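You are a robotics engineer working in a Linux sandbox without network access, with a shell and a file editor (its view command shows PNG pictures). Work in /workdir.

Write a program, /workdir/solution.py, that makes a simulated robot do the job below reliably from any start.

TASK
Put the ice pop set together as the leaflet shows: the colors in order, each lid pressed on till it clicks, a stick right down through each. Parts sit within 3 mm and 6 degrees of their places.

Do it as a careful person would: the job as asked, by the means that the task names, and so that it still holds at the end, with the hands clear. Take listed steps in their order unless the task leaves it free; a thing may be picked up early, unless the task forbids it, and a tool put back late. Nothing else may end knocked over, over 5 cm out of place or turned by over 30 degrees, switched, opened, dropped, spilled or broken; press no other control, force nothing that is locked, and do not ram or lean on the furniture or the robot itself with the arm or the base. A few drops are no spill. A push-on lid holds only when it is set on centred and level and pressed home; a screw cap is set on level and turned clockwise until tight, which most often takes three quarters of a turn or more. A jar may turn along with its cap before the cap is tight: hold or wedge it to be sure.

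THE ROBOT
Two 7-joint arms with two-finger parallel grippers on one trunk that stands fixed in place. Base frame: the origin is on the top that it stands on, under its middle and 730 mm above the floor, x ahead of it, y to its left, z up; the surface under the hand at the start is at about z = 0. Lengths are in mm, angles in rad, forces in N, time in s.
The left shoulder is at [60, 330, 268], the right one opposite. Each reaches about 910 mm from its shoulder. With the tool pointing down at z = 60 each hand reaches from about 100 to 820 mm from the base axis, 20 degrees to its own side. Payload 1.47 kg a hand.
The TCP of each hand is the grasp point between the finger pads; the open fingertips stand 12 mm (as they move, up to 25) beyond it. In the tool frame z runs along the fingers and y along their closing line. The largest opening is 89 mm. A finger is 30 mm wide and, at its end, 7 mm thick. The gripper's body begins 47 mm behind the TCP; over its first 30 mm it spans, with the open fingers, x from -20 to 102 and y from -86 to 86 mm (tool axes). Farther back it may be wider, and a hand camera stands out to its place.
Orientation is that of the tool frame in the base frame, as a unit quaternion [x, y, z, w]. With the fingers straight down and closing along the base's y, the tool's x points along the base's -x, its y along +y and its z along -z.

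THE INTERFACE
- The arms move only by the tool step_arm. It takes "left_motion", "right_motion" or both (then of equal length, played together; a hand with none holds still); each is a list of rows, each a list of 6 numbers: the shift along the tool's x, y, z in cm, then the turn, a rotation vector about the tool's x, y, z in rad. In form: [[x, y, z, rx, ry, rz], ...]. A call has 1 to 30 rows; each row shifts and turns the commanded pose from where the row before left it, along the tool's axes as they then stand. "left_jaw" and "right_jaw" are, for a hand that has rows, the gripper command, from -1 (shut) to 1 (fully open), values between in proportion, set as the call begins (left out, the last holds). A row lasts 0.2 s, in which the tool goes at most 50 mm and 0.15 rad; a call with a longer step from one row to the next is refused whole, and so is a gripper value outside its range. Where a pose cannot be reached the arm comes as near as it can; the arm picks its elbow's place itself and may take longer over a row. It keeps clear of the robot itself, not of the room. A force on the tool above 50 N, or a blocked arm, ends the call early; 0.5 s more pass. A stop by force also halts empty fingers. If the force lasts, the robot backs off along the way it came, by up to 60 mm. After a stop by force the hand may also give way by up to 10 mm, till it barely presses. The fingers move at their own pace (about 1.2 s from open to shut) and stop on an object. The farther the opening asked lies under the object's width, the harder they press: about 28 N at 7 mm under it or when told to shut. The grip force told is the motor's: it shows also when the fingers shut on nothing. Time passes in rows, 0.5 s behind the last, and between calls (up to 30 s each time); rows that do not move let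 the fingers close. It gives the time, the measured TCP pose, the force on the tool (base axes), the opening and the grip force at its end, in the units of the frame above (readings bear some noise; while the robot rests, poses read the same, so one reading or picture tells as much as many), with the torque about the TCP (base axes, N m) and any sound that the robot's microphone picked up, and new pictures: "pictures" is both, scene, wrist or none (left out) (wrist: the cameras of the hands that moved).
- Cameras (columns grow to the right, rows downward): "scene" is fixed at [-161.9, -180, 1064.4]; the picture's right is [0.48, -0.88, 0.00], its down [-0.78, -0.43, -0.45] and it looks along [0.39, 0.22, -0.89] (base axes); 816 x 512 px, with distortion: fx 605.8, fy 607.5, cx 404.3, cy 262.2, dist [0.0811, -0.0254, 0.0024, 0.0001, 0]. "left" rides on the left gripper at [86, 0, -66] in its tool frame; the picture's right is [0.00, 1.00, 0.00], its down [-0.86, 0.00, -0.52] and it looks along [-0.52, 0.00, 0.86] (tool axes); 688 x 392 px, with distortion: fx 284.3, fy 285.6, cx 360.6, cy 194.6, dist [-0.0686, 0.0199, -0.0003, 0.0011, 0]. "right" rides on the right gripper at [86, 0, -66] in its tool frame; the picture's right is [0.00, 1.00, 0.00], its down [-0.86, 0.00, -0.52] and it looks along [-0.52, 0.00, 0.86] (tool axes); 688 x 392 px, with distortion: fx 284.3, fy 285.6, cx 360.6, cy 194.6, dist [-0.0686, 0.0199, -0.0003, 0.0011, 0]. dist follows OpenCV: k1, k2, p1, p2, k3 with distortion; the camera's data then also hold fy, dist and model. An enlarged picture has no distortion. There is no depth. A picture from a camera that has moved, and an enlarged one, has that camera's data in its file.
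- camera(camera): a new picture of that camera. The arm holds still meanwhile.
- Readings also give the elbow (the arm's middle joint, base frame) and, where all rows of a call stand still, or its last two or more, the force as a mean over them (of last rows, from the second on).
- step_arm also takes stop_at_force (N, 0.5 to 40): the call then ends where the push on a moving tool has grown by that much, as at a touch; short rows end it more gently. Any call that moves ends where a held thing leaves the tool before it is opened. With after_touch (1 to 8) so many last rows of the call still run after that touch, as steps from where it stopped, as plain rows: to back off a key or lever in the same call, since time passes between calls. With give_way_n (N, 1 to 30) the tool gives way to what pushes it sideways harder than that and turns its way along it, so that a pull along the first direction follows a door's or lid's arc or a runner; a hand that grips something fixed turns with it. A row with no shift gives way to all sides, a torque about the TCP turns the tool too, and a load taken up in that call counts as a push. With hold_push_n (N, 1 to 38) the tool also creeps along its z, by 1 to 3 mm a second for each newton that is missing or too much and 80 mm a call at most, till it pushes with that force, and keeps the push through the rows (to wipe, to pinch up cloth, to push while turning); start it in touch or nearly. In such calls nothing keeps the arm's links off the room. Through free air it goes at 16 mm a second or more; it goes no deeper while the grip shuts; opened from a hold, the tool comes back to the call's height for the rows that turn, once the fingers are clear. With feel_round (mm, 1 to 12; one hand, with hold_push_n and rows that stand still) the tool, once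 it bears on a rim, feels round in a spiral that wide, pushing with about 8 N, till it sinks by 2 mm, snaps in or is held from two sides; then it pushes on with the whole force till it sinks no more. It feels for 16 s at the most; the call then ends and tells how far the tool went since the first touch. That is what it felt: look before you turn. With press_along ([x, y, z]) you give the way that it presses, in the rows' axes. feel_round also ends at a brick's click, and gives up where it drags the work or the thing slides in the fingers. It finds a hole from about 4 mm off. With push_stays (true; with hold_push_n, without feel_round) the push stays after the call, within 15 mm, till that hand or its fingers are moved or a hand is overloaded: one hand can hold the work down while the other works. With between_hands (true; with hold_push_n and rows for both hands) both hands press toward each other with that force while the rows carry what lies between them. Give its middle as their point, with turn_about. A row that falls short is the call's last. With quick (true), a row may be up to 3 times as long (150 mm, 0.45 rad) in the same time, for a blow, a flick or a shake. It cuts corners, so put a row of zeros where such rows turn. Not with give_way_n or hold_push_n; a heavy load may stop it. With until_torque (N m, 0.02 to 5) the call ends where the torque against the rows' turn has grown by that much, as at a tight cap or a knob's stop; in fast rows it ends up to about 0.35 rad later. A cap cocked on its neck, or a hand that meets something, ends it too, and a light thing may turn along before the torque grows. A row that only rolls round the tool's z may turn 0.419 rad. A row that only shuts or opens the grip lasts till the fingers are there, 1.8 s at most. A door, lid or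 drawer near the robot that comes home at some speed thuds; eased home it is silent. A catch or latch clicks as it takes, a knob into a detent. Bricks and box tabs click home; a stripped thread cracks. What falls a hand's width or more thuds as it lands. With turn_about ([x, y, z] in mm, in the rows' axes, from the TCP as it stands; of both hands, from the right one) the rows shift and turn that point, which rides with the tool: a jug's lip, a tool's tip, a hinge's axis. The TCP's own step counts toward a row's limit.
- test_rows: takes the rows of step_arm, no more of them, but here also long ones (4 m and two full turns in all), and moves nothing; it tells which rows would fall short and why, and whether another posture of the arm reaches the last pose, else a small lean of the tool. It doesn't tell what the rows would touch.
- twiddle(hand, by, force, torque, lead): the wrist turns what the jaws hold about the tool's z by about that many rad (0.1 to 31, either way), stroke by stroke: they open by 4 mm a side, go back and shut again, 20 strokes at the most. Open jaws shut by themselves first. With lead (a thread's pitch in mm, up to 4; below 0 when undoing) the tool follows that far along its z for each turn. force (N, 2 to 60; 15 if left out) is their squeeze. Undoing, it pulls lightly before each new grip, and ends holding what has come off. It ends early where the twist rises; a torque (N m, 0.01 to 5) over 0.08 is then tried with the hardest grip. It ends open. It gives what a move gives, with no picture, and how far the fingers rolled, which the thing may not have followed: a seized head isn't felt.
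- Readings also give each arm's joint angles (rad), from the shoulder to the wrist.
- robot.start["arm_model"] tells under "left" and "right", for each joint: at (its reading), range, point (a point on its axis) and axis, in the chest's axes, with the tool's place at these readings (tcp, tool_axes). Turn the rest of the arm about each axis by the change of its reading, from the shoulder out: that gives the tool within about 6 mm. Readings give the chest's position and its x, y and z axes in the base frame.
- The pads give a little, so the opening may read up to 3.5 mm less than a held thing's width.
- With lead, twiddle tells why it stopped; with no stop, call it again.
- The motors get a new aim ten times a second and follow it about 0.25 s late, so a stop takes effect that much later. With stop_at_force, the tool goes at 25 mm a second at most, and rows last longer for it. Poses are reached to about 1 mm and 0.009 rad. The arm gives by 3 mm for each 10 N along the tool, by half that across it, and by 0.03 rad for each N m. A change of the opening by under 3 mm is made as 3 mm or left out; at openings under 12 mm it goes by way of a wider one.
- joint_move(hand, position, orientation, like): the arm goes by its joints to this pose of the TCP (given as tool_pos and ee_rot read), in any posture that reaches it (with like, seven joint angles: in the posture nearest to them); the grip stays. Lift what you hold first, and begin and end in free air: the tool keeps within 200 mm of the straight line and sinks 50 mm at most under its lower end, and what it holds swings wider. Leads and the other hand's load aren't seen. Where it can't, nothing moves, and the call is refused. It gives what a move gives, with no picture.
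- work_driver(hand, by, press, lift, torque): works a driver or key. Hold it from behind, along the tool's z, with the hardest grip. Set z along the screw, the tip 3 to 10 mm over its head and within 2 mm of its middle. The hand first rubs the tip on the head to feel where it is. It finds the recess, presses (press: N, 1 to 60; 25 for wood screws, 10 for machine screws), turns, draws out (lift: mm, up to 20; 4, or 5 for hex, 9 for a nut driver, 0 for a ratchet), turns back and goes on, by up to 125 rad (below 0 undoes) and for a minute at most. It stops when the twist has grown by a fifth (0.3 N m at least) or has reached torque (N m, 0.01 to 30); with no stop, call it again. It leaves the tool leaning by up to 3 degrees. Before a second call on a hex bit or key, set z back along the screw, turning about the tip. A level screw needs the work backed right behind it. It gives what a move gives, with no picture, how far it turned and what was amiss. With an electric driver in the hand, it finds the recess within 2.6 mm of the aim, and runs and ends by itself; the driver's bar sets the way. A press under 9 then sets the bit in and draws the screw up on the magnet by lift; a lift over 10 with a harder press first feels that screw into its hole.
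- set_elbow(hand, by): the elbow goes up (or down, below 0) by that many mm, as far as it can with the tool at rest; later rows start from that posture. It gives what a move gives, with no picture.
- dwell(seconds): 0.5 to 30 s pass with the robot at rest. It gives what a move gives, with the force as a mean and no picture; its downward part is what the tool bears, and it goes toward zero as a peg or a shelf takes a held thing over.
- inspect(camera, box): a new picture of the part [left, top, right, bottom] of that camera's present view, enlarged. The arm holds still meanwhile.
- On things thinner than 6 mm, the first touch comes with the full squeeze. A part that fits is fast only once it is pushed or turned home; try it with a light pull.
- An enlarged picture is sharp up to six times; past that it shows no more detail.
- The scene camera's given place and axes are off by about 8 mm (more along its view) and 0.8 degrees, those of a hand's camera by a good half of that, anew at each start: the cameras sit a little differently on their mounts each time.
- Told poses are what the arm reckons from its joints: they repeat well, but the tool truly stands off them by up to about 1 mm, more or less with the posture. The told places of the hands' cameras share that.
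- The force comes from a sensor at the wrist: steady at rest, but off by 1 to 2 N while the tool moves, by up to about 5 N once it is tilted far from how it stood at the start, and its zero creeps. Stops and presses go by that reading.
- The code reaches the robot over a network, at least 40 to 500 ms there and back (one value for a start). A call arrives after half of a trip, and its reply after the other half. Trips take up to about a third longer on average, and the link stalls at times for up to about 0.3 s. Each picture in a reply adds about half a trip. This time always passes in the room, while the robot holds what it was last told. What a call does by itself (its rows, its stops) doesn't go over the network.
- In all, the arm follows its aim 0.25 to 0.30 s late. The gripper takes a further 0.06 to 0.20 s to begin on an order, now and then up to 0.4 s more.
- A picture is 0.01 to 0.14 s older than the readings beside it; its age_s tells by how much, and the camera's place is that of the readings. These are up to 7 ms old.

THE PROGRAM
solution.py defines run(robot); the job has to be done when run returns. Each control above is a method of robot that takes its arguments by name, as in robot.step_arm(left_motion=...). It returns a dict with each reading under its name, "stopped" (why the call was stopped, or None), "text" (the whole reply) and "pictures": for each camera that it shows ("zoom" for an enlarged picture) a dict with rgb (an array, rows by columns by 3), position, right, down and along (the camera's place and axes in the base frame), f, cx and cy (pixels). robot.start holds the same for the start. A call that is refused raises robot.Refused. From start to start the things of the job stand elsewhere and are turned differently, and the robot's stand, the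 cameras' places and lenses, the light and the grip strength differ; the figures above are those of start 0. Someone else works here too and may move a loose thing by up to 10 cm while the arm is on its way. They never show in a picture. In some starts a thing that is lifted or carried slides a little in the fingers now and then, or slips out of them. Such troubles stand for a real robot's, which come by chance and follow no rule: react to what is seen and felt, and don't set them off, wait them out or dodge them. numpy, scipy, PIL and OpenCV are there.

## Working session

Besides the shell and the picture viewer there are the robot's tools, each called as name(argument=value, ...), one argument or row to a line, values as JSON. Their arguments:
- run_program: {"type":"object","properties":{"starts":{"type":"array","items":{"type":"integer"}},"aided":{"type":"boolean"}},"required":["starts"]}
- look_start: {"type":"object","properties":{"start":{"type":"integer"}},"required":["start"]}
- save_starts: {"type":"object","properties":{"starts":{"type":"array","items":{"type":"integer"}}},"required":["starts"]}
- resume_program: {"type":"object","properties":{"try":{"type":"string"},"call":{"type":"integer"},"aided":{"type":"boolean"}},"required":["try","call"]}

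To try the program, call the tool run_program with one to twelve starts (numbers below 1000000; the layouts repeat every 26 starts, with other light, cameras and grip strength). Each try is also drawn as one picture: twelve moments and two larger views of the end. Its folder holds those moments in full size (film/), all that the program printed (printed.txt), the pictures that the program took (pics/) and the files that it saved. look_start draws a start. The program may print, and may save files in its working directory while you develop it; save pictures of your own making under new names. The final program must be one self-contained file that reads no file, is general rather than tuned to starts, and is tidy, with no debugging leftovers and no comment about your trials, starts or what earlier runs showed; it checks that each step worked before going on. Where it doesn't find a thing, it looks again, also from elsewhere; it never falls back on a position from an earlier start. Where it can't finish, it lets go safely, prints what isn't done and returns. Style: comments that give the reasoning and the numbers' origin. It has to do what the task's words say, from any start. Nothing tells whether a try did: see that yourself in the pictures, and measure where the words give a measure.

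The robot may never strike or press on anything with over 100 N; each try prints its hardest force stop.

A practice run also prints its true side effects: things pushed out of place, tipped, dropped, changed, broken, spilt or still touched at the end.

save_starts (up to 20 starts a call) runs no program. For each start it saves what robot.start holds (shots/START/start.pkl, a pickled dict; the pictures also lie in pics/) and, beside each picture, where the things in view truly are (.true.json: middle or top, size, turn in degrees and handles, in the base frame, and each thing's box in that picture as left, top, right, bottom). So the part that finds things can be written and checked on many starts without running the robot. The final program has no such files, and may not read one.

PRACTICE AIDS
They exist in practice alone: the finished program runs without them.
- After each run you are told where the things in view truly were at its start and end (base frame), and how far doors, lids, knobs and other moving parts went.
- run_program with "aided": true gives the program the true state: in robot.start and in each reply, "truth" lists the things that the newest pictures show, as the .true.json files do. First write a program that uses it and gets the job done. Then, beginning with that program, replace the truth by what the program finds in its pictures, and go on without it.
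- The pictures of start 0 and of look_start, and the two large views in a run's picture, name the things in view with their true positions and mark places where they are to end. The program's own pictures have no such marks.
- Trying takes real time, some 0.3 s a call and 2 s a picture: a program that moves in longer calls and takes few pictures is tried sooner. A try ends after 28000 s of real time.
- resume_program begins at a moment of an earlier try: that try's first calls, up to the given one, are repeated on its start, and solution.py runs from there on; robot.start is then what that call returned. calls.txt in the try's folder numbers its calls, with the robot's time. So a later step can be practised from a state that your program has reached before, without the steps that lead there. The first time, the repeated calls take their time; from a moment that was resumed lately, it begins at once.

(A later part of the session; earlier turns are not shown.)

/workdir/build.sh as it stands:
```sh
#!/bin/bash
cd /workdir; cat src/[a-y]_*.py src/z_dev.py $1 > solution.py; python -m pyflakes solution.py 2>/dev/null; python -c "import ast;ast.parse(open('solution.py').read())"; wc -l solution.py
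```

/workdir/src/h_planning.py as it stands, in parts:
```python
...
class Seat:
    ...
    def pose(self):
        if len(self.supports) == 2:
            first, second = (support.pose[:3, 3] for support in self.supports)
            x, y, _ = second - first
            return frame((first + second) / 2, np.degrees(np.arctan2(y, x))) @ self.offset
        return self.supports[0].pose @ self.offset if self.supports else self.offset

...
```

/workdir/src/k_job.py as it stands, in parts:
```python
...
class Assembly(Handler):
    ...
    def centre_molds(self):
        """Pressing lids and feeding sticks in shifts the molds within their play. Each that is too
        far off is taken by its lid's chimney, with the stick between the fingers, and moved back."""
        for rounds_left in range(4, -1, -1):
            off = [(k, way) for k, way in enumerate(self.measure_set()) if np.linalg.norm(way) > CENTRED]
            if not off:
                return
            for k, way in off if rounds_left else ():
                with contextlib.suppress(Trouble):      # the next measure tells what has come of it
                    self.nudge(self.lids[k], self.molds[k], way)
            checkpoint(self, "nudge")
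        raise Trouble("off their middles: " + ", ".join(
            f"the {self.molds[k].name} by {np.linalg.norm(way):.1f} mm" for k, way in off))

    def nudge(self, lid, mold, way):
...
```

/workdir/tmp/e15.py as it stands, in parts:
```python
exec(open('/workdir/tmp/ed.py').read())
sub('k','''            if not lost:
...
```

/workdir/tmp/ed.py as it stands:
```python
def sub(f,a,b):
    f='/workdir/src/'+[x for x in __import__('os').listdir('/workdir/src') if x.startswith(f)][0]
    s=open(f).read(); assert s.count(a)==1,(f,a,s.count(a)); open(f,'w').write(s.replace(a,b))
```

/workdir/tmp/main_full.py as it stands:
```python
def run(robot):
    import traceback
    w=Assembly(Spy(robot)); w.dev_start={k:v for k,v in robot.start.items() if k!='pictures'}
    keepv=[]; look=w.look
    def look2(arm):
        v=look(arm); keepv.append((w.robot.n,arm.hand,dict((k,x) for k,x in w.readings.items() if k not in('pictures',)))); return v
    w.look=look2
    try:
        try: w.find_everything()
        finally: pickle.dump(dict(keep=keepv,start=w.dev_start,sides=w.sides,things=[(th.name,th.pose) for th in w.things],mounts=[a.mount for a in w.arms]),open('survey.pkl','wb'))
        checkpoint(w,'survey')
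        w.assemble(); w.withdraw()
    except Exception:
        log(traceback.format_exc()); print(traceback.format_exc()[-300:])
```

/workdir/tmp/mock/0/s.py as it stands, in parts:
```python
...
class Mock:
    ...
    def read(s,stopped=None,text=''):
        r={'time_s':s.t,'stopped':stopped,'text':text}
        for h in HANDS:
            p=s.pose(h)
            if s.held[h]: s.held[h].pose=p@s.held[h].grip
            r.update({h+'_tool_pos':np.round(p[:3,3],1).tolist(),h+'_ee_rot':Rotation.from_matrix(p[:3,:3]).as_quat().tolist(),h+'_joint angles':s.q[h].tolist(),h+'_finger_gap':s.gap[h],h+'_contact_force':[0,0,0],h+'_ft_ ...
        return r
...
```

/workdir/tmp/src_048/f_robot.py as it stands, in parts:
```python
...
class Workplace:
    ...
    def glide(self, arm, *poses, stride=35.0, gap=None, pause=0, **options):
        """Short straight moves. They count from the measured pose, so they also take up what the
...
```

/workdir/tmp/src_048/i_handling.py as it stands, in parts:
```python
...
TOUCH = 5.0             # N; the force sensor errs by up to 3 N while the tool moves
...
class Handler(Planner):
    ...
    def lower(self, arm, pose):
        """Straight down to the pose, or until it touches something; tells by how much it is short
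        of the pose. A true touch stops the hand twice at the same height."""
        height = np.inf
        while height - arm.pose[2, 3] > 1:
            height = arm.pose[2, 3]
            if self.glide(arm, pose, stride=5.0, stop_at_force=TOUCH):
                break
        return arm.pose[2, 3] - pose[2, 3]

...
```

```bash
cd /workdir && cat > tmp/e16.py <<'E'
exec(open('/workdir/tmp/ed.py').read())
sub('i','''        of the pose. A true touch stops the hand twice at the same height."""
        height = np.inf
        while height - arm.pose[2, 3] > 1:
            height = arm.pose[2, 3]
            if self.glide(arm, pose, stride=5.0, stop_at_force=TOUCH):
                break
''','''        of the pose. A true touch stops the hand twice at the same height. The stop comes 0.3 s late,
        so the second try goes at half the pace."""
        height, stride = np.inf, 5.0
        while height - arm.pose[2, 3] > 1:
            height = arm.pose[2, 3]
            if self.glide(arm, pose, stride=stride, stop_at_force=TOUCH):
                break
            stride = 2.5
''')
sub('k','for rounds_left in range(4, -1, -1):','for rounds_left in range(6, -1, -1):')
sub('k','''                    self.nudge(self.lids[k], self.molds[k], way)
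''','''                    # Each nudge drags the plate, and with it the other molds, along by about a tenth.
                    self.nudge(self.lids[k], self.molds[k], way / (0.9 + 0.1 * len(off)))
''')
E
python tmp/e16.py; ./build.sh tmp/main_full.py; cp -r src tmp/src_050
```

```text
2541 solution.py
```

run_program(
  starts=[82,83,84,85,86,87,88,89,90,91],
)

```text
start 82: the program ran to its end; ended at 1275 s after 800 calls; force stops 0; side effects: none; picture: runs/050_start82/film.png
truly, at the start (base frame, mm): drip tray middle [307.0, 155.0, 9.0], turned -97.0 degrees; end stand middle [285.0, 488.0, 41.0], turned -124.0 degrees; end stand middle [383.0, 409.0, 41.0], turned -165.0 degrees; rack plate middle [419.0, 161.0, 5.0], turned 90.0 degrees; red pop mold middle [174.0, 251.0, 40.0], turned 16.0 degrees; wooden stick middle [556.0, -58.0, 73.0], turned -129.0 degrees; orange pop mold middle [183.0, 21.0, 40.0], turned -113.0 degrees; wooden stick middle [533.0, -86.0, 73.0], turned -129.0 degrees; yellow pop mold middle [145.0, 537.0, 40.0], turned -63.0 degrees; wooden stick middle [510.0, -114.0, 73.0], turned -129.0 degrees; green pop mold middle [265.0, 552.0, 40.0], turned -90.0 degrees; wooden stick middle [487.0, -142.0, 73.0], turned -129.0 degrees; purple pop mold middle [457.0, 548.0, 40.0], turned 44.0 degrees; wooden stick middle [464.0, -170.0, 73.0], turned -129.0 degrees; red mold lid middle [382.0, -107.0, 12.0], turned -110.0 degrees; yellow mold lid middle [236.0, -138.0, 12.0], turned -125.0 degrees
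truly, at the end (base frame, mm): drip tray middle [307.0, 155.0, 9.0], turned -97.0 degrees; end stand middle [323.0, 291.0, 45.0], turned 83.0 degrees; end stand middle [291.0, 17.0, 45.0], turned 83.0 degrees; rack plate middle [307.0, 154.0, 77.0], turned 83.0 degrees; red pop mold middle [318.0, 253.0, 60.0], turned 37.0 degrees; wooden stick middle [295.0, 55.0, 92.0], turned -97.0 degrees; orange pop mold middle [314.0, 204.0, 60.0], turned -104.0 degrees; wooden stick middle [301.0, 105.0, 92.0], turned -112.0 degrees; yellow pop mold middle [308.0, 154.0, 60.0], turned 131.0 degrees; wooden stick middle [307.0, 154.0, 92.0], turned -113.0 degrees; green pop mold middle [301.0, 105.0, 60.0], turned 176.0 degrees; wooden stick middle [313.0, 203.0, 92.0], turned -113.0 degrees; purple pop mold middle [295.0, 55.0, 60.0], turned -21.0 degrees; wooden stick middle [317.0, 253.0, 92.0], turned -8.0 degrees; red mold lid middle [318.0, 253.0, 103.0], turned -60.0 degrees; orange mold lid middle [314.0, 204.0, 103.0], turned -87.0 degrees

start 83: the program ran to its end; ended at 1131 s after 814 calls; force stops 0; side effects: none; picture: runs/050_start83/film.png
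truly, at the start (base frame, mm): drip tray middle [304.0, -42.0, 9.0], turned -92.0 degrees; end stand middle [341.0, 195.0, 41.0], turned -10.0 degrees; end stand middle [317.0, 330.0, 41.0], turned -154.0 degrees; rack plate middle [445.0, -35.0, 5.0], turned 87.0 degrees; red pop mold middle [226.0, 176.0, 40.0], turned -177.0 degrees; wooden stick middle [418.0, -234.0, 73.0], turned -92.0 degrees; orange pop mold middle [179.0, -108.0, 40.0], turned 147.0 degrees; wooden stick middle [417.0, -270.0, 73.0], turned -92.0 degrees; yellow pop mold middle [92.0, 74.0, 40.0], turned 0.0 degrees; wooden stick middle [415.0, -305.0, 73.0], turned -92.0 degrees; green pop mold middle [95.0, 216.0, 40.0], turned 56.0 degrees; wooden stick middle [414.0, -341.0, 73.0], turned -92.0 degrees; purple pop mold middle [163.0, 33.0, 40.0], turned 60.0 degrees; wooden stick middle [412.0, -377.0, 73.0], turned -92.0 degrees; red mold lid middle [320.0, -318.0, 12.0], turned -107.0 degrees; orange mold lid middle [232.0, -483.0, 12.0], turned -6.0 degrees
truly, at the end (base frame, mm): drip tray middle [305.0, -42.0, 9.0], turned -92.0 degrees; end stand middle [298.0, -180.0, 45.0], turned -92.0 degrees; end stand middle [310.0, 96.0, 45.0], turned 88.0 degrees; rack plate middle [304.0, -43.0, 77.0], turned 87.0 degrees; red pop mold middle [309.0, 59.0, 60.0], turned -168.0 degrees; wooden stick middle [300.0, -143.0, 92.0], turned -63.0 degrees; orange pop mold middle [306.0, 8.0, 60.0], turned 129.0 degrees; wooden stick middle [300.0, -92.0, 92.0], turned -77.0 degrees; yellow pop mold middle [304.0, -42.0, 60.0], turned -4.0 degrees; wooden stick middle [305.0, -41.0, 92.0], turned -77.0 degrees; green pop mold middle [301.0, -92.0, 60.0], turned 38.0 degrees; wooden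 stick middle [307.0, 8.0, 92.0], turned -79.0 degrees; purple pop mold middle [299.0, -143.0, 60.0], turned 57.0 degrees; wooden stick middle [309.0, 58.0, 92.0], turned -77.0 degrees; red mold lid middle [309.0, 59.0, 103.0], turned -113.0 degrees; orange mold lid middle [306.0, 8.0, 103.0], turned 125.0 degrees

start 84: the program ran to its end; ended at 1355 s after 818 calls; force stops 0; side effects: none; picture: runs/050_start84/film.png
truly, at the start (base frame, mm): drip tray middle [244.0, -138.0, 9.0], turned -50.0 degrees; end stand middle [-118.0, 86.0, 41.0], turned 8.0 degrees; end stand middle [54.0, -137.0, 41.0], turned 163.0 degrees; rack plate middle [358.0, -60.0, 5.0], turned -34.0 degrees; red pop mold middle [212.0, 104.0, 40.0], turned -100.0 degrees; wooden stick middle [506.0, -227.0, 73.0], turned -28.0 degrees; orange pop mold middle [223.0, -337.0, 40.0], turned 158.0 degrees; wooden stick middle [538.0, -245.0, 73.0], turned -28.0 degrees; yellow pop mold middle [89.0, 74.0, 40.0], turned 80.0 degrees; wooden stick middle [570.0, -262.0, 73.0], turned -28.0 degrees; green pop mold middle [128.0, -240.0, 40.0], turned -59.0 degrees; wooden stick middle [601.0, -279.0, 73.0], turned -28.0 degrees; purple pop mold middle [92.0, 196.0, 40.0], turned 8.0 degrees; wooden stick middle [633.0, -296.0, 73.0], turned -28.0 degrees; red mold lid middle [469.0, -372.0, 12.0], turned -43.0 degrees; orange mold lid middle [317.0, -541.0, 12.0], turned 121.0 degrees
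truly, at the end (base frame, mm): drip tray middle [243.0, -139.0, 9.0], turned -50.0 degrees; end stand middle [155.0, -32.0, 45.0], turned 130.0 degrees; end stand middle [331.0, -245.0, 45.0], turned -50.0 degrees; rack plate middle [244.0, -139.0, 77.0], turned -50.0 degrees; red pop mold middle [180.0, -63.0, 60.0], turned -74.0 degrees; wooden stick middle [307.0, -215.0, 92.0], turned -22.0 degrees; orange pop mold middle [212.0, -102.0, 60.0], turned 155.0 degrees; wooden stick middle [275.0, -177.0, 92.0], turned -52.0 degrees; yellow pop mold middle [244.0, -140.0, 60.0], turned 117.0 degrees; wooden stick middle [244.0, -140.0, 92.0], turned -37.0 degrees; green pop mold middle [276.0, -177.0, 60.0], turned -5.0 degrees; wooden stick middle [211.0, -101.0, 92.0], turned -21.0 degrees; purple pop mold middle [307.0, -215.0, 60.0], turned -148.0 degrees; wooden stick middle [179.0, -63.0, 92.0], turned -6.0 degrees; red mold lid middle [180.0, -63.0, 103.0], turned 88.0 degrees; orange mold lid middle [212.0, -102.0, 103.0], turned -146.0 degrees

start 85: the program ran to its end; ended at 1410 s after 911 calls; force stops 0; side effects: none; picture: runs/050_start85/film.png
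truly, at the start (base frame, mm): drip tray middle [309.0, -21.0, 9.0], turned -89.0 degrees; end stand middle [544.0, 290.0, 41.0], turned -174.0 degrees; end stand middle [268.0, 192.0, 41.0], turned -111.0 degrees; rack plate middle [431.0, -92.0, 5.0], turned -80.0 degrees; red pop mold middle [354.0, 229.0, 40.0], turned 15.0 degrees; wooden stick middle [431.0, -307.0, 73.0], turned -107.0 degrees; orange pop mold middle [185.0, 39.0, 40.0], turned -98.0 degrees; wooden stick middle [420.0, -341.0, 73.0], turned -107.0 degrees; yellow pop mold middle [83.0, 79.0, 40.0], turned -26.0 degrees; wooden stick middle [410.0, -376.0, 73.0], turned -107.0 degrees; green pop mold middle [413.0, 136.0, 40.0], turned -170.0 degrees; wooden stick middle [399.0, -410.0, 73.0], turned -107.0 degrees; purple pop mold middle [191.0, 225.0, 40.0], turned -60.0 degrees; wooden stick middle [388.0, -444.0, 73.0], turned -107.0 degrees; red mold lid middle [294.0, -285.0, 12.0], turned -94.0 degrees; orange mold lid middle [185.0, -521.0, 12.0], turned 165.0 degrees
truly, at the end (base frame, mm): drip tray middle [310.0, -21.0, 9.0], turned -89.0 degrees; end stand middle [308.0, 118.0, 45.0], turned 91.0 degrees; end stand middle [312.0, -159.0, 45.0], turned -89.0 degrees; rack plate middle [309.0, -20.0, 77.0], turned -89.0 degrees; red pop mold middle [309.0, 80.0, 60.0], turned 5.0 degrees; wooden stick middle [311.0, -121.0, 91.0], turned -73.0 degrees; orange pop mold middle [308.0, 28.0, 60.0], turned -98.0 degrees; wooden stick middle [311.0, -70.0, 92.0], turned -84.0 degrees; yellow pop mold middle [309.0, -21.0, 60.0], turned -53.0 degrees; wooden stick middle [309.0, -21.0, 92.0], turned -73.0 degrees; green pop mold middle [310.0, -70.0, 60.0], turned -165.0 degrees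; wooden stick middle [308.0, 28.0, 92.0], turned -77.0 degrees; purple pop mold middle [310.0, -121.0, 60.0], turned -88.0 degrees; wooden stick middle [310.0, 80.0, 92.0], turned -71.0 degrees; red mold lid middle [309.0, 80.0, 103.0], turned -105.0 degrees; orange mold lid middle [308.0, 28.0, 103.0], turned -31.0 degrees

start 86: the program ran to its end; ended at 1362 s after 824 calls; force stops 0; side effects: none; picture: runs/050_start86/film.png
truly, at the start (base frame, mm): drip tray middle [318.0, -136.0, 9.0], turned -90.0 degrees; end stand middle [204.0, -154.0, 41.0], turned 1.0 degrees; end stand middle [172.0, 142.0, 41.0], turned -57.0 degrees; rack plate middle [421.0, -168.0, 5.0], turned -89.0 degrees; red pop mold middle [339.0, 191.0, 40.0], turned 159.0 degrees; wooden stick middle [505.0, -376.0, 73.0], turned -115.0 degrees; orange pop mold middle [432.0, 216.0, 40.0], turned -44.0 degrees; wooden stick middle [490.0, -409.0, 73.0], turned -115.0 degrees; wooden stick middle [475.0, -441.0, 73.0], turned -115.0 degrees; green pop mold middle [507.0, 213.0, 40.0], turned 12.0 degrees; wooden stick middle [460.0, -474.0, 73.0], turned -115.0 degrees; wooden stick middle [445.0, -507.0, 73.0], turned -115.0 degrees; red mold lid middle [336.0, -353.0, 12.0], turned -82.0 degrees; orange mold lid middle [146.0, -450.0, 12.0], turned 81.0 degrees; yellow mold lid middle [258.0, -484.0, 12.0], turned 22.0 degrees; green mold lid middle [129.0, -258.0, 12.0], turned 161.0 degrees
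truly, at the end (base frame, mm): drip tray middle [318.0, -135.0, 9.0], turned -90.0 degrees; end stand middle [318.0, -272.0, 45.0], turned 90.0 degrees; end stand middle [317.0, 4.0, 45.0], turned -90.0 degrees; rack plate middle [318.0, -135.0, 77.0], turned -90.0 degrees; red pop mold middle [317.0, -35.0, 60.0], turned 135.0 degrees; wooden stick middle [318.0, -236.0, 92.0], turned -87.0 degrees; orange pop mold middle [318.0, -85.0, 60.0], turned -49.0 degrees; wooden stick middle [318.0, -183.0, 91.0], turned -61.0 degrees; yellow pop mold middle [319.0, -134.0, 60.0], turned -50.0 degrees; wooden stick middle [319.0, -134.0, 92.0], turned -61.0 degrees; green pop mold middle [318.0, -184.0, 60.0], turned -56.0 degrees; wooden stick middle [318.0, -85.0, 92.0], turned -60.0 degrees; purple pop mold middle [318.0, -235.0, 60.0], turned -105.0 degrees; wooden stick middle [317.0, -35.0, 92.0], turned -60.0 degrees; red mold lid middle [317.0, -35.0, 103.0], turned 55.0 degrees; orange mold lid middle [318.0, -85.0, 103.0], turned -113.0 degrees

start 87: the program ran to its end; ended at 1017 s after 696 calls; force stops 0; side effects: none; picture: runs/050_start87/film.png
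truly, at the start (base frame, mm): drip tray middle [310.0, 60.0, 9.0], turned -90.0 degrees; end stand middle [322.0, 286.0, 41.0], turned 121.0 degrees; end stand middle [135.0, 241.0, 41.0], turned -82.0 degrees; rack plate middle [466.0, 76.0, 5.0], turned -83.0 degrees; red pop mold middle [216.0, 483.0, 40.0], turned 17.0 degrees; wooden stick middle [475.0, -174.0, 73.0], turned -117.0 degrees; orange pop mold middle [346.0, 535.0, 40.0], turned -66.0 degrees; wooden stick middle [459.0, -206.0, 73.0], turned -117.0 degrees; yellow pop mold middle [231.0, 347.0, 40.0], turned 59.0 degrees; wooden stick middle [442.0, -238.0, 73.0], turned -117.0 degrees; green pop mold middle [427.0, 327.0, 40.0], turned -165.0 degrees; wooden stick middle [426.0, -270.0, 73.0], turned -117.0 degrees; purple pop mold middle [513.0, 346.0, 40.0], turned 76.0 degrees; wooden stick middle [409.0, -302.0, 73.0], turned -117.0 degrees; red mold lid middle [308.0, -193.0, 12.0], turned -92.0 degrees; orange mold lid middle [199.0, -201.0, 12.0], turned -53.0 degrees
truly, at the end (base frame, mm): drip tray middle [310.0, 60.0, 9.0], turned -90.0 degrees; end stand middle [310.0, 198.0, 45.0], turned 90.0 degrees; end stand middle [310.0, -77.0, 45.0], turned -90.0 degrees; rack plate middle [310.0, 60.0, 77.0], turned -90.0 degrees; red pop mold middle [311.0, 160.0, 60.0], turned -71.0 degrees; wooden stick middle [310.0, -41.0, 92.0], turned -90.0 degrees; orange pop mold middle [309.0, 109.0, 60.0], turned 176.0 degrees; wooden stick middle [310.0, 12.0, 92.0], turned -121.0 degrees; yellow pop mold middle [310.0, 60.0, 60.0], turned 149.0 degrees; wooden stick middle [310.0, 59.0, 92.0], turned -121.0 degrees; green pop mold middle [310.0, 12.0, 60.0], turned 105.0 degrees;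 wooden stick middle [309.0, 109.0, 92.0], turned -118.0 degrees; purple pop mold middle [310.0, -41.0, 60.0], turned 15.0 degrees; wooden stick middle [311.0, 159.0, 92.0], turned -120.0 degrees; red mold lid middle [311.0, 160.0, 103.0], turned -74.0 degrees; orange mold lid middle [309.0, 109.0, 103.0], turned 55.0 degrees

start 88: the program ran to its end; ended at 1225 s after 863 calls; force stops 0; side effects: none; picture: runs/050_start88/film.png
truly, at the start (base frame, mm): drip tray middle [356.0, -145.0, 9.0], turned -91.0 degrees; end stand middle [467.0, -72.0, 41.0], turned 34.0 degrees; end stand middle [120.0, 97.0, 41.0], turned -126.0 degrees; rack plate middle [112.0, -112.0, 5.0], turned -93.0 degrees; red pop mold middle [463.0, 17.0, 40.0], turned -172.0 degrees; wooden stick middle [417.0, -399.0, 73.0], turned -81.0 degrees; orange pop mold middle [451.0, 98.0, 40.0], turned 75.0 degrees; wooden stick middle [422.0, -434.0, 73.0], turned -81.0 degrees; yellow pop mold middle [201.0, 159.0, 40.0], turned 136.0 degrees; wooden stick middle [428.0, -470.0, 73.0], turned -81.0 degrees; green pop mold middle [492.0, 238.0, 40.0], turned -139.0 degrees; wooden stick middle [433.0, -506.0, 73.0], turned -81.0 degrees; purple pop mold middle [328.0, 185.0, 40.0], turned 156.0 degrees; wooden stick middle [439.0, -541.0, 73.0], turned -81.0 degrees; red mold lid middle [294.0, -384.0, 12.0], turned -92.0 degrees; orange mold lid middle [181.0, -540.0, 12.0], turned -89.0 degrees
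truly, at the end (base frame, mm): drip tray middle [356.0, -145.0, 9.0], turned -91.0 degrees; end stand middle [354.0, -283.0, 45.0], turned 89.0 degrees; end stand middle [357.0, -7.0, 45.0], turned 89.0 degrees; rack plate middle [356.0, -146.0, 77.0], turned 89.0 degrees; red pop mold middle [358.0, -45.0, 60.0], turned 173.0 degrees; wooden stick middle [355.0, -245.0, 92.0], turned -47.0 degrees; orange pop mold middle [356.0, -95.0, 60.0], turned 60.0 degrees; wooden stick middle [354.0, -197.0, 92.0], turned -76.0 degrees; yellow pop mold middle [355.0, -146.0, 60.0], turned 161.0 degrees; wooden stick middle [355.0, -146.0, 92.0], turned -59.0 degrees; green pop mold middle [355.0, -197.0, 60.0], turned 145.0 degrees; wooden stick middle [356.0, -96.0, 92.0], turned -60.0 degrees; purple pop mold middle [355.0, -245.0, 60.0], turned 179.0 degrees; wooden stick middle [358.0, -46.0, 92.0], turned -62.0 degrees; red mold lid middle [358.0, -45.0, 103.0], turned -32.0 degrees; orange mold lid middle [356.0, -95.0, 103.0], turned 17.0 degrees

start 89: the program ran to its end; ended at 1362 s after 908 calls; force stops 0; side effects: none; picture: runs/050_start89/film.png
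truly, at the start (base frame, mm): drip tray middle [238.0, -47.0, 9.0], turned 99.0 degrees; end stand middle [407.0, 264.0, 41.0], turned -60.0 degrees; end stand middle [72.0, 244.0, 41.0], turned 60.0 degrees; rack plate middle [453.0, 35.0, 5.0], turned 90.0 degrees; red pop mold middle [248.0, 224.0, 40.0], turned -77.0 degrees; wooden stick middle [421.0, -304.0, 73.0], turned -80.0 degrees; orange pop mold middle [310.0, 325.0, 40.0], turned -53.0 degrees; wooden stick middle [419.0, -342.0, 73.0], turned -97.0 degrees; yellow pop mold middle [86.0, 92.0, 40.0], turned 169.0 degrees; wooden stick middle [414.0, -377.0, 73.0], turned -97.0 degrees; green pop mold middle [178.0, 354.0, 40.0], turned 112.0 degrees; wooden stick middle [410.0, -413.0, 73.0], turned -97.0 degrees; purple pop mold middle [333.0, 189.0, 40.0], turned 17.0 degrees; wooden stick middle [405.0, -449.0, 73.0], turned -97.0 degrees; red mold lid middle [427.0, -243.0, 12.0], turned -89.0 degrees; orange mold lid middle [329.0, -503.0, 12.0], turned -2.0 degrees
truly, at the end (base frame, mm): drip tray middle [238.0, -47.0, 9.0], turned 99.0 degrees; end stand middle [260.0, -183.0, 45.0], turned -81.0 degrees; end stand middle [217.0, 90.0, 45.0], turned -81.0 degrees; rack plate middle [238.0, -46.0, 77.0], turned 99.0 degrees; red pop mold middle [254.0, -144.0, 60.0], turned -83.0 degrees; wooden stick middle [222.0, 51.0, 92.0], turned -16.0 degrees; orange pop mold middle [247.0, -94.0, 60.0], turned -128.0 degrees; wooden stick middle [230.0, 3.0, 92.0], turned -81.0 degrees; yellow pop mold middle [238.0, -47.0, 60.0], turned -168.0 degrees; wooden stick middle [238.0, -47.0, 92.0], turned -96.0 degrees; green pop mold middle [230.0, 4.0, 60.0], turned 46.0 degrees; wooden stick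 middle [246.0, -95.0, 92.0], turned -110.0 degrees; purple pop mold middle [222.0, 52.0, 60.0], turned 58.0 degrees; wooden stick middle [253.0, -144.0, 92.0], turned -110.0 degrees; red mold lid middle [254.0, -144.0, 103.0], turned -104.0 degrees; orange mold lid middle [247.0, -94.0, 103.0], turned 126.0 degrees

start 90: the program ran to its end; ended at 1074 s after 781 calls; force stops 0; side effects: none; picture: runs/050_start90/film.png
truly, at the start (base frame, mm): drip tray middle [358.0, -146.0, 9.0], turned -49.0 degrees; end stand middle [158.0, 12.0, 41.0], turned 33.0 degrees; end stand middle [522.0, -48.0, 41.0], turned -154.0 degrees; rack plate middle [473.0, -100.0, 5.0], turned -42.0 degrees; red pop mold middle [139.0, -216.0, 40.0], turned -38.0 degrees; wooden stick middle [666.0, -200.0, 73.0], turned -31.0 degrees; orange pop mold middle [280.0, -306.0, 40.0], turned 68.0 degrees; wooden stick middle [697.0, -219.0, 73.0], turned -31.0 degrees; yellow pop mold middle [210.0, 145.0, 40.0], turned -104.0 degrees; wooden stick middle [728.0, -237.0, 73.0], turned -31.0 degrees; green pop mold middle [108.0, 127.0, 40.0], turned -9.0 degrees; wooden stick middle [759.0, -255.0, 73.0], turned -31.0 degrees; purple pop mold middle [22.0, -129.0, 40.0], turned 40.0 degrees; wooden stick middle [790.0, -274.0, 73.0], turned -31.0 degrees; red mold lid middle [521.0, -334.0, 12.0], turned -56.0 degrees; orange mold lid middle [483.0, -589.0, 12.0], turned 127.0 degrees
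truly, at the end (base frame, mm): drip tray middle [358.0, -146.0, 9.0], turned -49.0 degrees; end stand middle [268.0, -42.0, 45.0], turned -49.0 degrees; end stand middle [449.0, -251.0, 45.0], turned -49.0 degrees; rack plate middle [359.0, -147.0, 77.0], turned -49.0 degrees; red pop mold middle [293.0, -71.0, 60.0], turned -63.0 degrees; wooden stick middle [423.0, -223.0, 92.0], turned -34.0 degrees; orange pop mold middle [326.0, -109.0, 60.0], turned 93.0 degrees; wooden stick middle [391.0, -184.0, 92.0], turned -33.0 degrees; yellow pop mold middle [359.0, -146.0, 60.0], turned 131.0 degrees; wooden stick middle [359.0, -146.0, 92.0], turned -33.0 degrees; green pop mold middle [391.0, -184.0, 60.0], turned -60.0 degrees; wooden stick middle [325.0, -109.0, 92.0], turned -19.0 degrees; purple pop mold middle [424.0, -222.0, 60.0], turned 151.0 degrees; wooden stick middle [292.0, -71.0, 92.0], turned 129.0 degrees; red mold lid middle [293.0, -71.0, 103.0], turned 63.0 degrees; orange mold lid middle [326.0, -109.0, 103.0], turned -149.0 degrees

start 91: the program ran to its end; ended at 1336 s after 937 calls; force stops 0; side effects: none; picture: runs/050_start91/film.png
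truly, at the start (base frame, mm): drip tray middle [200.0, -12.0, 9.0], turned -67.0 degrees; end stand middle [373.0, 216.0, 41.0], turned 168.0 degrees; end stand middle [289.0, 358.0, 41.0], turned -101.0 degrees; rack plate middle [393.0, -39.0, 5.0], turned -80.0 degrees; red pop mold middle [454.0, 282.0, 40.0], turned 3.0 degrees; wooden stick middle [413.0, -238.0, 73.0], turned -83.0 degrees; orange pop mold middle [25.0, 93.0, 40.0], turned 169.0 degrees; wooden stick middle [417.0, -274.0, 73.0], turned -83.0 degrees; yellow pop mold middle [319.0, 443.0, 40.0], turned 115.0 degrees; wooden stick middle [421.0, -310.0, 73.0], turned -83.0 degrees; green pop mold middle [155.0, 398.0, 40.0], turned 141.0 degrees; wooden stick middle [425.0, -345.0, 73.0], turned -83.0 degrees; purple pop mold middle [246.0, 197.0, 40.0], turned 74.0 degrees; wooden stick middle [429.0, -381.0, 73.0], turned -83.0 degrees; red mold lid middle [328.0, -257.0, 12.0], turned -120.0 degrees; orange mold lid middle [300.0, -529.0, 12.0], turned 180.0 degrees
truly, at the end (base frame, mm): drip tray middle [200.0, -11.0, 9.0], turned -67.0 degrees; end stand middle [255.0, -138.0, 45.0], turned -67.0 degrees; end stand middle [146.0, 116.0, 45.0], turned -67.0 degrees; rack plate middle [200.0, -10.0, 77.0], turned -67.0 degrees; red pop mold middle [160.0, 81.0, 60.0], turned -66.0 degrees; wooden stick middle [239.0, -103.0, 92.0], turned -37.0 degrees; orange pop mold middle [179.0, 35.0, 60.0], turned -141.0 degrees; wooden stick middle [219.0, -58.0, 92.0], turned -37.0 degrees; yellow pop mold middle [199.0, -10.0, 60.0], turned 17.0 degrees; wooden stick middle [199.0, -11.0, 92.0], turned -38.0 degrees; green pop mold middle [219.0, -57.0, 60.0], turned 28.0 degrees;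 wooden stick middle [179.0, 34.0, 92.0], turned -33.0 degrees; purple pop mold middle [240.0, -102.0, 60.0], turned 126.0 degrees; wooden stick middle [160.0, 81.0, 92.0], turned -38.0 degrees; red mold lid middle [160.0, 81.0, 103.0], turned -69.0 degrees; orange mold lid middle [179.0, 35.0, 103.0], turned -23.0 degrees
```

```bash
cd /workdir; python tmp/sm.py 050 | grep -v NUDGE | cut -c1-700
```

```text
050_start82:  cal:plate 4 0.99 cal:plate 4 1.00 survey#64 a< a< rP> rM<-23 oM> yM<-15 gM< pM< rL> oL<-30~ oL< [#407 orange lid misfit] yL< gL> pL> i< i> i> i> i>
  SEEN right [-0.17, 1.89] [1.73, 1.4] [2.02, 2.13] [2.14, -0.48] [2.9, 0.07] [4.0, 3.43, 3.87, 4.0, 4.0]
  SEEN right [1.14, -0.22] [0.29, 1.04] [0.23, 0.96] [0.17, 0.02] [0.41, 0.36] [3.81, 3.93, 4.0, 4.0, 3.83]
  low: id green mold 0.40/0.32
   t 1244.7 cpu 95
050_start83:  cal:plate 4 0.99 cal:plate 4 0.99 survey#63 a< a< rP> [#145 rack plate misfit] rM>? [#169 right hand cannot get down to red mold] rM> oM< yM> gM<-30 pM< rL< oL> yL>-23~ yL< gL>-30~ gL< [#536 green lid misfit] pL> i> i> i> i> i>
  SEEN right [1.58, 1.53] [0.95, 1.62] [-0.34, 0.38] [0.79, -1.62] [0.55, -0.59] [3.98, 4.0, 3.95, 4.0, 3.92]
  SEEN right [-0.51, 0.1] [0.16, -0.23] [-0.27, 0.48] [-0.24, -1.01] [0.56, -0.59] [4.0, 4.0, 3.96, 4.0, 3.79]
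  low: #311 rack plate 0.54; #311 rack plate 0.50
   t 1103.4 cpu 100
050_start84:  cal:plate 4 0.98 cal:plate 4 0.99 survey#70 a<15 a>-15 rP< rM> oM>-30 [#220 fingers did not shut on orange mold as they should] oM>-30 [#232 orange mold missing] oM<15 yM> gM>-23 pM<-30 rL> oL> yL> gL> pL> i> i> i> i> [#699 stick misfit] i>
  SEEN right [-0.23, -0.3] [-1.5, 0.91] [0.71, 0.6] [0.32, 1.74] [1.17, 1.46] [4.0, 4.0, 4.0, 3.86, 3.59]
  SEEN right [0.29, -0.36] [0.53, 0.02] [1.04, 0.5] [0.64, 0.81] [-0.36, 1.0] [4.0, 3.95, 4.0, 3.99, 3.18]
  low: id stand 0.44/0.66; id stand 0.43/0.56
   t 1318.0 cpu 124
050_start85:  cal:plate 4 0.98 cal:plate 4 0.98 survey#65 a< a> rP< [#152 rack plate misfit] [#168 rack plate misfit] [#183 rack plate misfit] rP> rM> oM> yM> gM> pM>-23 rL< oL> [#455 orange lid misfit] yL<-23~ yL< gL<-15~ gL< pL> i> i> i> i> i>
  SEEN right [-2.19, 0.97] [-2.11, 1.44] [-0.86, 0.62] [0.63, 2.8] [-1.72, 1.84] [4.0, 4.0, 3.79, 3.98, 3.85]
  SEEN right [-0.81, 1.08] [0.75, -0.92] [0.1, -0.61] [1.66, 0.81] [0.94, -1.36] [4.0, 3.63, 4.0, 3.95, 3.69]
  SEEN right [-0.78, 1.06] [0.66, -0.96] [0.0, -0.63] [-0.54, -0.16] [0.94, -1.36] [3.99, 3.62, 4.0, 3.31, 3.63]
   t 1381.5 cpu 117
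050_start86:  cal:plate 4 0.98 cal:plate 4 0.98 survey#63 a> a< [#122 stand misfit] rP> rM> oM> yM<-30 gM< pM< rL> oL>-30~ oL< yL> gL<60~ gL> pL> i> i> i> i> [#695 stick misfit] i>
  SEEN right [-1.18, 2.04] [-1.55, 2.37] [-0.47, 2.06] [-0.78, 0.03] [1.84, 1.61] [4.0, 3.96, 4.0, 3.81, 4.0]
  SEEN right [-0.13, -0.26] [-0.41, 0.25] [-0.67, 1.33] [-0.86, -0.23] [0.49, -0.31] [4.0, 3.81, 3.9, 3.69, 3.97]
  low: #249 rack plate 0.50; #493 green lid 0.49; #493 green lid 0.54
   t 1331.8 cpu 101
050_start87:  cal:plate 4 1.00 cal:plate 4 0.99 survey#64 a> a<-30 rP> rM<-15 oM< yM>-23 gM< pM< rL< oL< yL>-30~ yL< gL> pL< i> i> i> i> i>
  SEEN right [0.0, 1.45] [0.54, -0.29] [0.22, 0.43] [-1.26, 0.35] [1.12, -0.06] [4.0, 3.82, 3.88, 3.69, 4.0]
   t 990.0 cpu 94
050_start88:  cal:plate 4 0.99 cal:plate 4 0.99 survey#68 a> a> rP< rM< oM< yM> gM< pM> [#286 purple mold missing] pM<37~ pM> rL> oL> [#434 orange lid misfit] yL> gL>-30~ gL< pL>-30~ pL> i> i> i> i> i>
  SEEN right [1.65, 0.66] [1.27, 1.84] [1.81, -0.14] [1.49, 0.34] [1.36, 1.42] [4.0, 4.0, 3.89, 3.98, 4.0]
  SEEN right [-0.2, 1.58] [0.17, 0.55] [0.33, 0.17] [1.46, 0.15] [0.09, 0.76] [4.0, 4.0, 3.84, 4.0, 4.0]
  low: id stand 0.42/0.32
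   t 1198.5 cpu 111
050_start89:  cal:plate 4 0.99 cal:plate 4 1.00 survey#62 a< a<-45~ a> rP< [#184 rack plate misfit] rM> oM<-15 yM> gM<-30 pM> rL< oL> yL>-23~ yL< gL<15~ gL< [#560 green lid DROP] gL< pL> i> i> i> i> i> [#829 stick misfit]
  SEEN right [1.32, -0.54] [1.19, -1.05] [1.1, -1.74] [0.96, -0.55] [2.57, -1.45] [3.91, 3.85, 4.0, 4.0, 4.0]
  SEEN right [1.2, -0.1] [0.99, -0.59] [-0.14, 0.86] [0.78, 0.04] [-0.32, 0.89] [4.0, 4.0, 3.97, 4.0, 3.64]
  low: id yellow mold 0.45/0.35; id stand 0.42/0.34; id stand 0.48/0.56; #107 stand 0.34; #107 stand 0.30; #110 stand 0.26
   t 1332.5 cpu 119
050_start90:  cal:plate 4 0.96 cal:plate 4 0.96 survey#68 a> a> rP< rM>-30 oM< yM> gM> pM<15 rL> [#341 red lid misfit] oL> yL> gL> pL> i>15 i>-15 i> i> i>
  SEEN right [2.01, 0.9] [1.44, 1.92] [0.66, 1.4] [1.6, 1.04] [2.5, 0.19] [4.0, 4.0, 4.0, 4.0, 4.0]
  SEEN right [-0.15, 0.13] [0.17, 0.36] [0.58, 1.34] [0.5, 0.49] [0.55, 0.1] [4.0, 4.0, 4.0, 3.85, 3.78]
   t 1042.5 cpu 97
050_start91:  cal:plate 4 0.98 cal:plate 4 0.98 survey#64 a>15 a< rP> [#160 rack plate misfit] [#176 rack plate misfit] rM< oM>-15 yM< gM<-30 pM> [#338 purple mold missing] pM> rL< oL> [#479 orange lid misfit] yL<-23~ yL< gL>-30~ gL< pL> i> i> [#750 stick misfit] i> i> i> [#846 stick misfit]
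  SEEN right [-0.51, 0.89] [-2.15, -0.48] [-1.91, 2.04] [-1.17, 2.03] [-0.67, 1.2] [4.0, 4.0, 4.0, 3.97, 3.81]
  SEEN right [-0.54, 0.59] [-0.45, -0.87] [-1.13, 0.3] [0.11, -0.24] [-0.71, 0.88] [4.0, 3.91, 4.0, 3.85, 3.82]
   t 1307.2 cpu 118
```

```bash
cd /workdir && for s in 85 91; do echo == $s; sed -n '/PLAN rack plate/,/PLAN red mold/p' runs/050_start$s/log.txt | grep -v 'fit picture\|^   #\|test_rows' | awk '!(/^measure/ && $0==prev) {print} {prev=$0}' | cut -c1-170 | awk '/^measure/{k=$2$3; if(k==last)next; last=k} !/^measure/{last=""} {print}'; grep '^placed stand' runs/050_start$s/log.txt; done
```

```text
== 85
PLAN rack plate left tilt 0 width 56 cost 0.30  [430.3, -91.9, 23.1, -80.3, -0.0, 180.0] [309.0, -21.2, 95.1, -89.1, 0.0, 180.0]
vantage [0.0, 0.0, 0.0] 0.85 28.84
measure rack plate share 0.98 pose [430.2, -90.0, 0.7, 99.5, -0.0, -0.0] change [1.8, -0.3, 0.7, -0.3, -0.0, -0.0]
vantage [-100.0, 70.0, 0.0] 0.33 32.60
measure stand share 0.65 pose [307.2, 119.6, 4.1, -89.9, 0.0, 0.0] change [-2.5, 0.2, 0.1, 0.0, -0.0, -0.0]
vantage [70.0, -70.0, 0.0] 0.71 32.60
measure stand share 0.73 pose [312.0, -158.1, 4.0, 90.1, -0.0, -0.0] change [1.4, -0.9, 0.0, -0.4, 0.0, -0.0]
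vantage [70.0, -70.0, 50.0] 0.73 40.00
measure rack plate share 0.75 pose [238.3, -92.5, 171.5, 90.5, 0.2, -0.2] change [-0.1, 1.6, 1.2, -0.3, 0.1, -0.1]
touch rack plate off [0.29, -1.32, 8.54]
TROUBLE in place the rack plate does not go into its place
vantage [35.0, -70.0, 0.0] 0.34 33.84
measure stand share 0.82 pose [308.5, 119.4, 4.0, -91.7, 0.0, 0.0] change [0.2, 1.3, 0.0, -1.7, -0.0, -0.0]
vantage [70.0, -70.0, 0.0] 0.71 33.84
measure stand share 0.77 pose [311.7, -158.3, 4.0, 90.3, -0.0, -0.0] change [-0.2, 0.3, 0.0, 0.2, 0.0, -0.0]
vantage [70.0, -70.0, 50.0] 0.73 40.00
measure rack plate share 0.77 pose [239.5, -92.3, 172.5, 90.4, 2.5, -0.4] change [0.1, 0.2, -0.0, -0.1, 2.3, -0.1]
touch rack plate off [0.61, -1.15, 8.64]
TROUBLE in place the rack plate does not go into its place
vantage [35.0, -70.0, 0.0] 0.34 28.19
measure stand share 0.87 pose [308.8, 118.4, 4.0, -93.1, 0.0, 0.0] change [1.0, 0.4, 0.0, -1.4, -0.0, -0.0]
vantage [70.0, -70.0, 0.0] 0.71 28.19
measure stand share 0.75 pose [312.1, -157.9, 4.0, 90.2, -0.0, -0.0] change [0.4, -0.4, 0.0, -0.1, 0.0, -0.0]
vantage [35.0, -70.0, 50.0] 0.65 40.00
measure rack plate share 0.71 pose [238.0, -57.4, 172.2, 90.4, 4.6, -0.5] change [0.5, 0.1, 0.1, -0.0, 2.3, 0.0]
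touch rack plate off [-0.08, -0.85, 8.56]
TROUBLE the rack plate does not go into its place
fits 0.77 [440.5, -90.6, 0.0, 90.4, -0.0, -0.0] 1.00 0.70 [440.5, -90.7, 0.8, 90.4, -0.2, -0.3] 1.00
identify rack plate 0.75 1.00 [440.5, -90.6, 0.0, 90.4, -0.0, -0.0]
fits 0.83 [440.1, -91.3, 0.0, 90.4, -0.0, 0.0] 0.94 0.76 [440.1, -91.3, 0.3, 90.4, -0.1, 0.0] 0.99
identify rack plate 0.81 0.94 [440.1, -91.3, 0.0, 90.4, -0.0, 0.0]
CHECKPOINT 218 rack plate t 408.5 cpu 83
PLAN rack plate right tilt 0 width 56 cost 0.08  [440.1, -91.3, 23.1, -89.6, 0.0, 180.0] [310.5, -19.7, 95.1, -89.3, 0.0, 180.0]
vantage [0.0, 0.0, 0.0] 0.85 28.84
measure rack plate share 0.98 pose [440.0, -90.5, 0.9, 90.3, -0.0, 0.0] change [0.8, 0.1, 0.9, -0.1, -0.0, -0.0]
vantage [-100.0, 70.0, 0.0] 0.33 32.78
measure stand share 0.73 pose [307.2, 119.1, 4.1, -89.6, 0.0, 0.0] change [-0.5, -1.7, 0.1, 3.5, -0.0, 0.0]
vantage [70.0, -70.0, 0.0] 0.71 32.78
measure stand share 0.83 pose [311.9, -158.3, 4.0, 90.6, -0.0, -0.0] change [-0.4, 0.2, 0.0, 0.4, 0.0, -0.0]
vantage [70.0, -70.0, 50.0] 0.73 40.00
measure rack plate share 0.88 pose [241.3, -90.6, 172.8, 90.7, -0.3, -0.2] change [-0.1, 0.7, 1.3, -0.2, -0.2, -0.0]
touch rack plate off [-0.16, 0.01, 1.04]
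measure rack plate share 0.95 pose [309.7, -19.2, 73.2, 90.9, -0.0, -0.0] change [0.4, -0.2, 1.2, -0.0, -0.0, -0.0]
placed rack plate off seat [-0.4, 0.1, 0.0, 180.0, -0.0, -0.0] in tray [-1.9, 0.5, 72.0, -179.6, -0.0, -0.0]
CHECKPOINT 247 rack plate t 456.3 cpu 85
PLAN red mold right tilt 0 width 37 cost 4.71  [354.0, 231.2, 91.7, -75.0, -0.0, -180.0] [308.1, 80.8, 111.7, -89.1, 0.0, -180.0]
placed stand off seat [-0.2, -0.1, 0.0, -0.2, 0.0, 0.0] in tray [-138.2, -0.1, 4.0, -0.2, 0.0, 0.0]
placed stand off seat [0.4, 0.8, -0.0, -180.0, -0.0, -0.0] in tray [138.4, 0.8, 4.0, -180.0, -0.0, -0.0]
== 91
PLAN rack plate right tilt 0 width 56 cost 0.46  [391.5, -38.6, 23.1, 100.1, -0.0, 180.0] [199.0, -11.4, 95.1, 112.8, 0.0, 180.0]
vantage [0.0, 0.0, 0.0] 0.85 28.70
measure rack plate share 1.00 pose [393.5, -39.1, -0.3, 99.7, -0.0, -0.0] change [-0.9, -1.9, -0.3, -0.4, -0.0, -0.0]
vantage [70.0, -70.0, 0.0] 0.71 32.48
measure stand share 0.79 pose [146.3, 116.1, 4.0, 112.9, 0.0, -0.0] change [-0.1, -0.7, -0.0, -0.0, 0.0, -0.0]
vantage [-100.0, -70.0, 0.0] 0.33 32.48
measure stand share 0.81 pose [254.6, -136.8, 4.0, -66.6, 0.0, 0.0] change [-0.7, 2.8, 0.0, 0.4, 0.0, 0.0]
vantage [0.0, 70.0, 0.0] 0.68 22.39
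measure rack plate share 0.70 pose [133.8, -38.5, 120.4, 112.5, -0.3, -0.2] change [-0.5, -0.6, -0.5, -0.2, 0.3, 0.0]
touch rack plate off [0.37, 0.02, 6.37]
TROUBLE in place the rack plate does not go into its place
vantage [70.0, -70.0, 0.0] 0.71 31.79
measure stand share 0.81 pose [146.3, 116.2, 4.0, 112.9, 0.0, -0.0] change [0.1, -0.0, -0.0, 0.0, 0.0, -0.0]
vantage [-100.0, -70.0, 0.0] 0.33 31.79
measure stand share 0.73 pose [254.7, -136.9, 4.0, -66.2, 0.0, 0.0] change [0.1, 0.1, 0.0, 0.3, 0.0, 0.0]
vantage [0.0, 70.0, 0.0] 0.68 22.06
measure rack plate share 0.77 pose [134.4, -38.5, 120.5, 112.7, 1.8, -0.2] change [-0.2, -0.1, 0.5, -0.0, -1.9, -0.0]
touch rack plate off [0.13, 0.54, 6.65]
TROUBLE in place the rack plate does not go into its place
vantage [70.0, -70.0, 0.0] 0.71 28.46
measure stand share 0.75 pose [146.7, 116.2, 4.0, 112.8, 0.0, -0.0] change [-0.2, -0.4, -0.0, -0.1, -0.0, -0.0]
vantage [-100.0, -70.0, 0.0] 0.33 28.46
measure stand share 0.77 pose [254.9, -136.6, 4.0, -65.9, 0.0, 0.0] change [-0.2, 0.2, 0.0, 0.3, 0.0, 0.0]
vantage [0.0, 70.0, 0.0] 0.79 19.94
measure rack plate share 0.80 pose [134.6, -38.8, 120.5, 112.5, 3.8, -0.2] change [0.3, 0.6, 0.0, -0.1, -2.0, 0.1]
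touch rack plate off [0.08, 0.52, 1.01]
measure rack plate share 0.91 pose [200.5, -10.7, 71.6, 112.7, -0.0, -0.0] change [-0.9, 0.8, -0.4, -0.5, -0.0, -0.0]
placed rack plate off seat [0.3, -0.5, 0.0, 179.6, -0.0, -0.0] in tray [-0.4, 2.0, 72.0, 179.5, 0.0, 0.0]
CHECKPOINT 195 rack plate t 336.6 cpu 72
PLAN red mold left tilt 0 width 37 cost 8.44  [454.9, 281.8, 91.7, 0.0, -0.0, 180.0] [161.8, 81.5, 111.7, -67.3, 0.0, -180.0]
placed stand off seat [0.2, -0.0, 0.0, -179.9, 0.0, 0.0] in tray [-137.8, -0.0, 4.0, -179.9, 0.0, 0.0]
placed stand off seat [-0.4, -0.7, -0.0, -0.2, 0.0, -0.0] in tray [137.6, -0.7, 4.0, -0.2, 0.0, -0.0]
```

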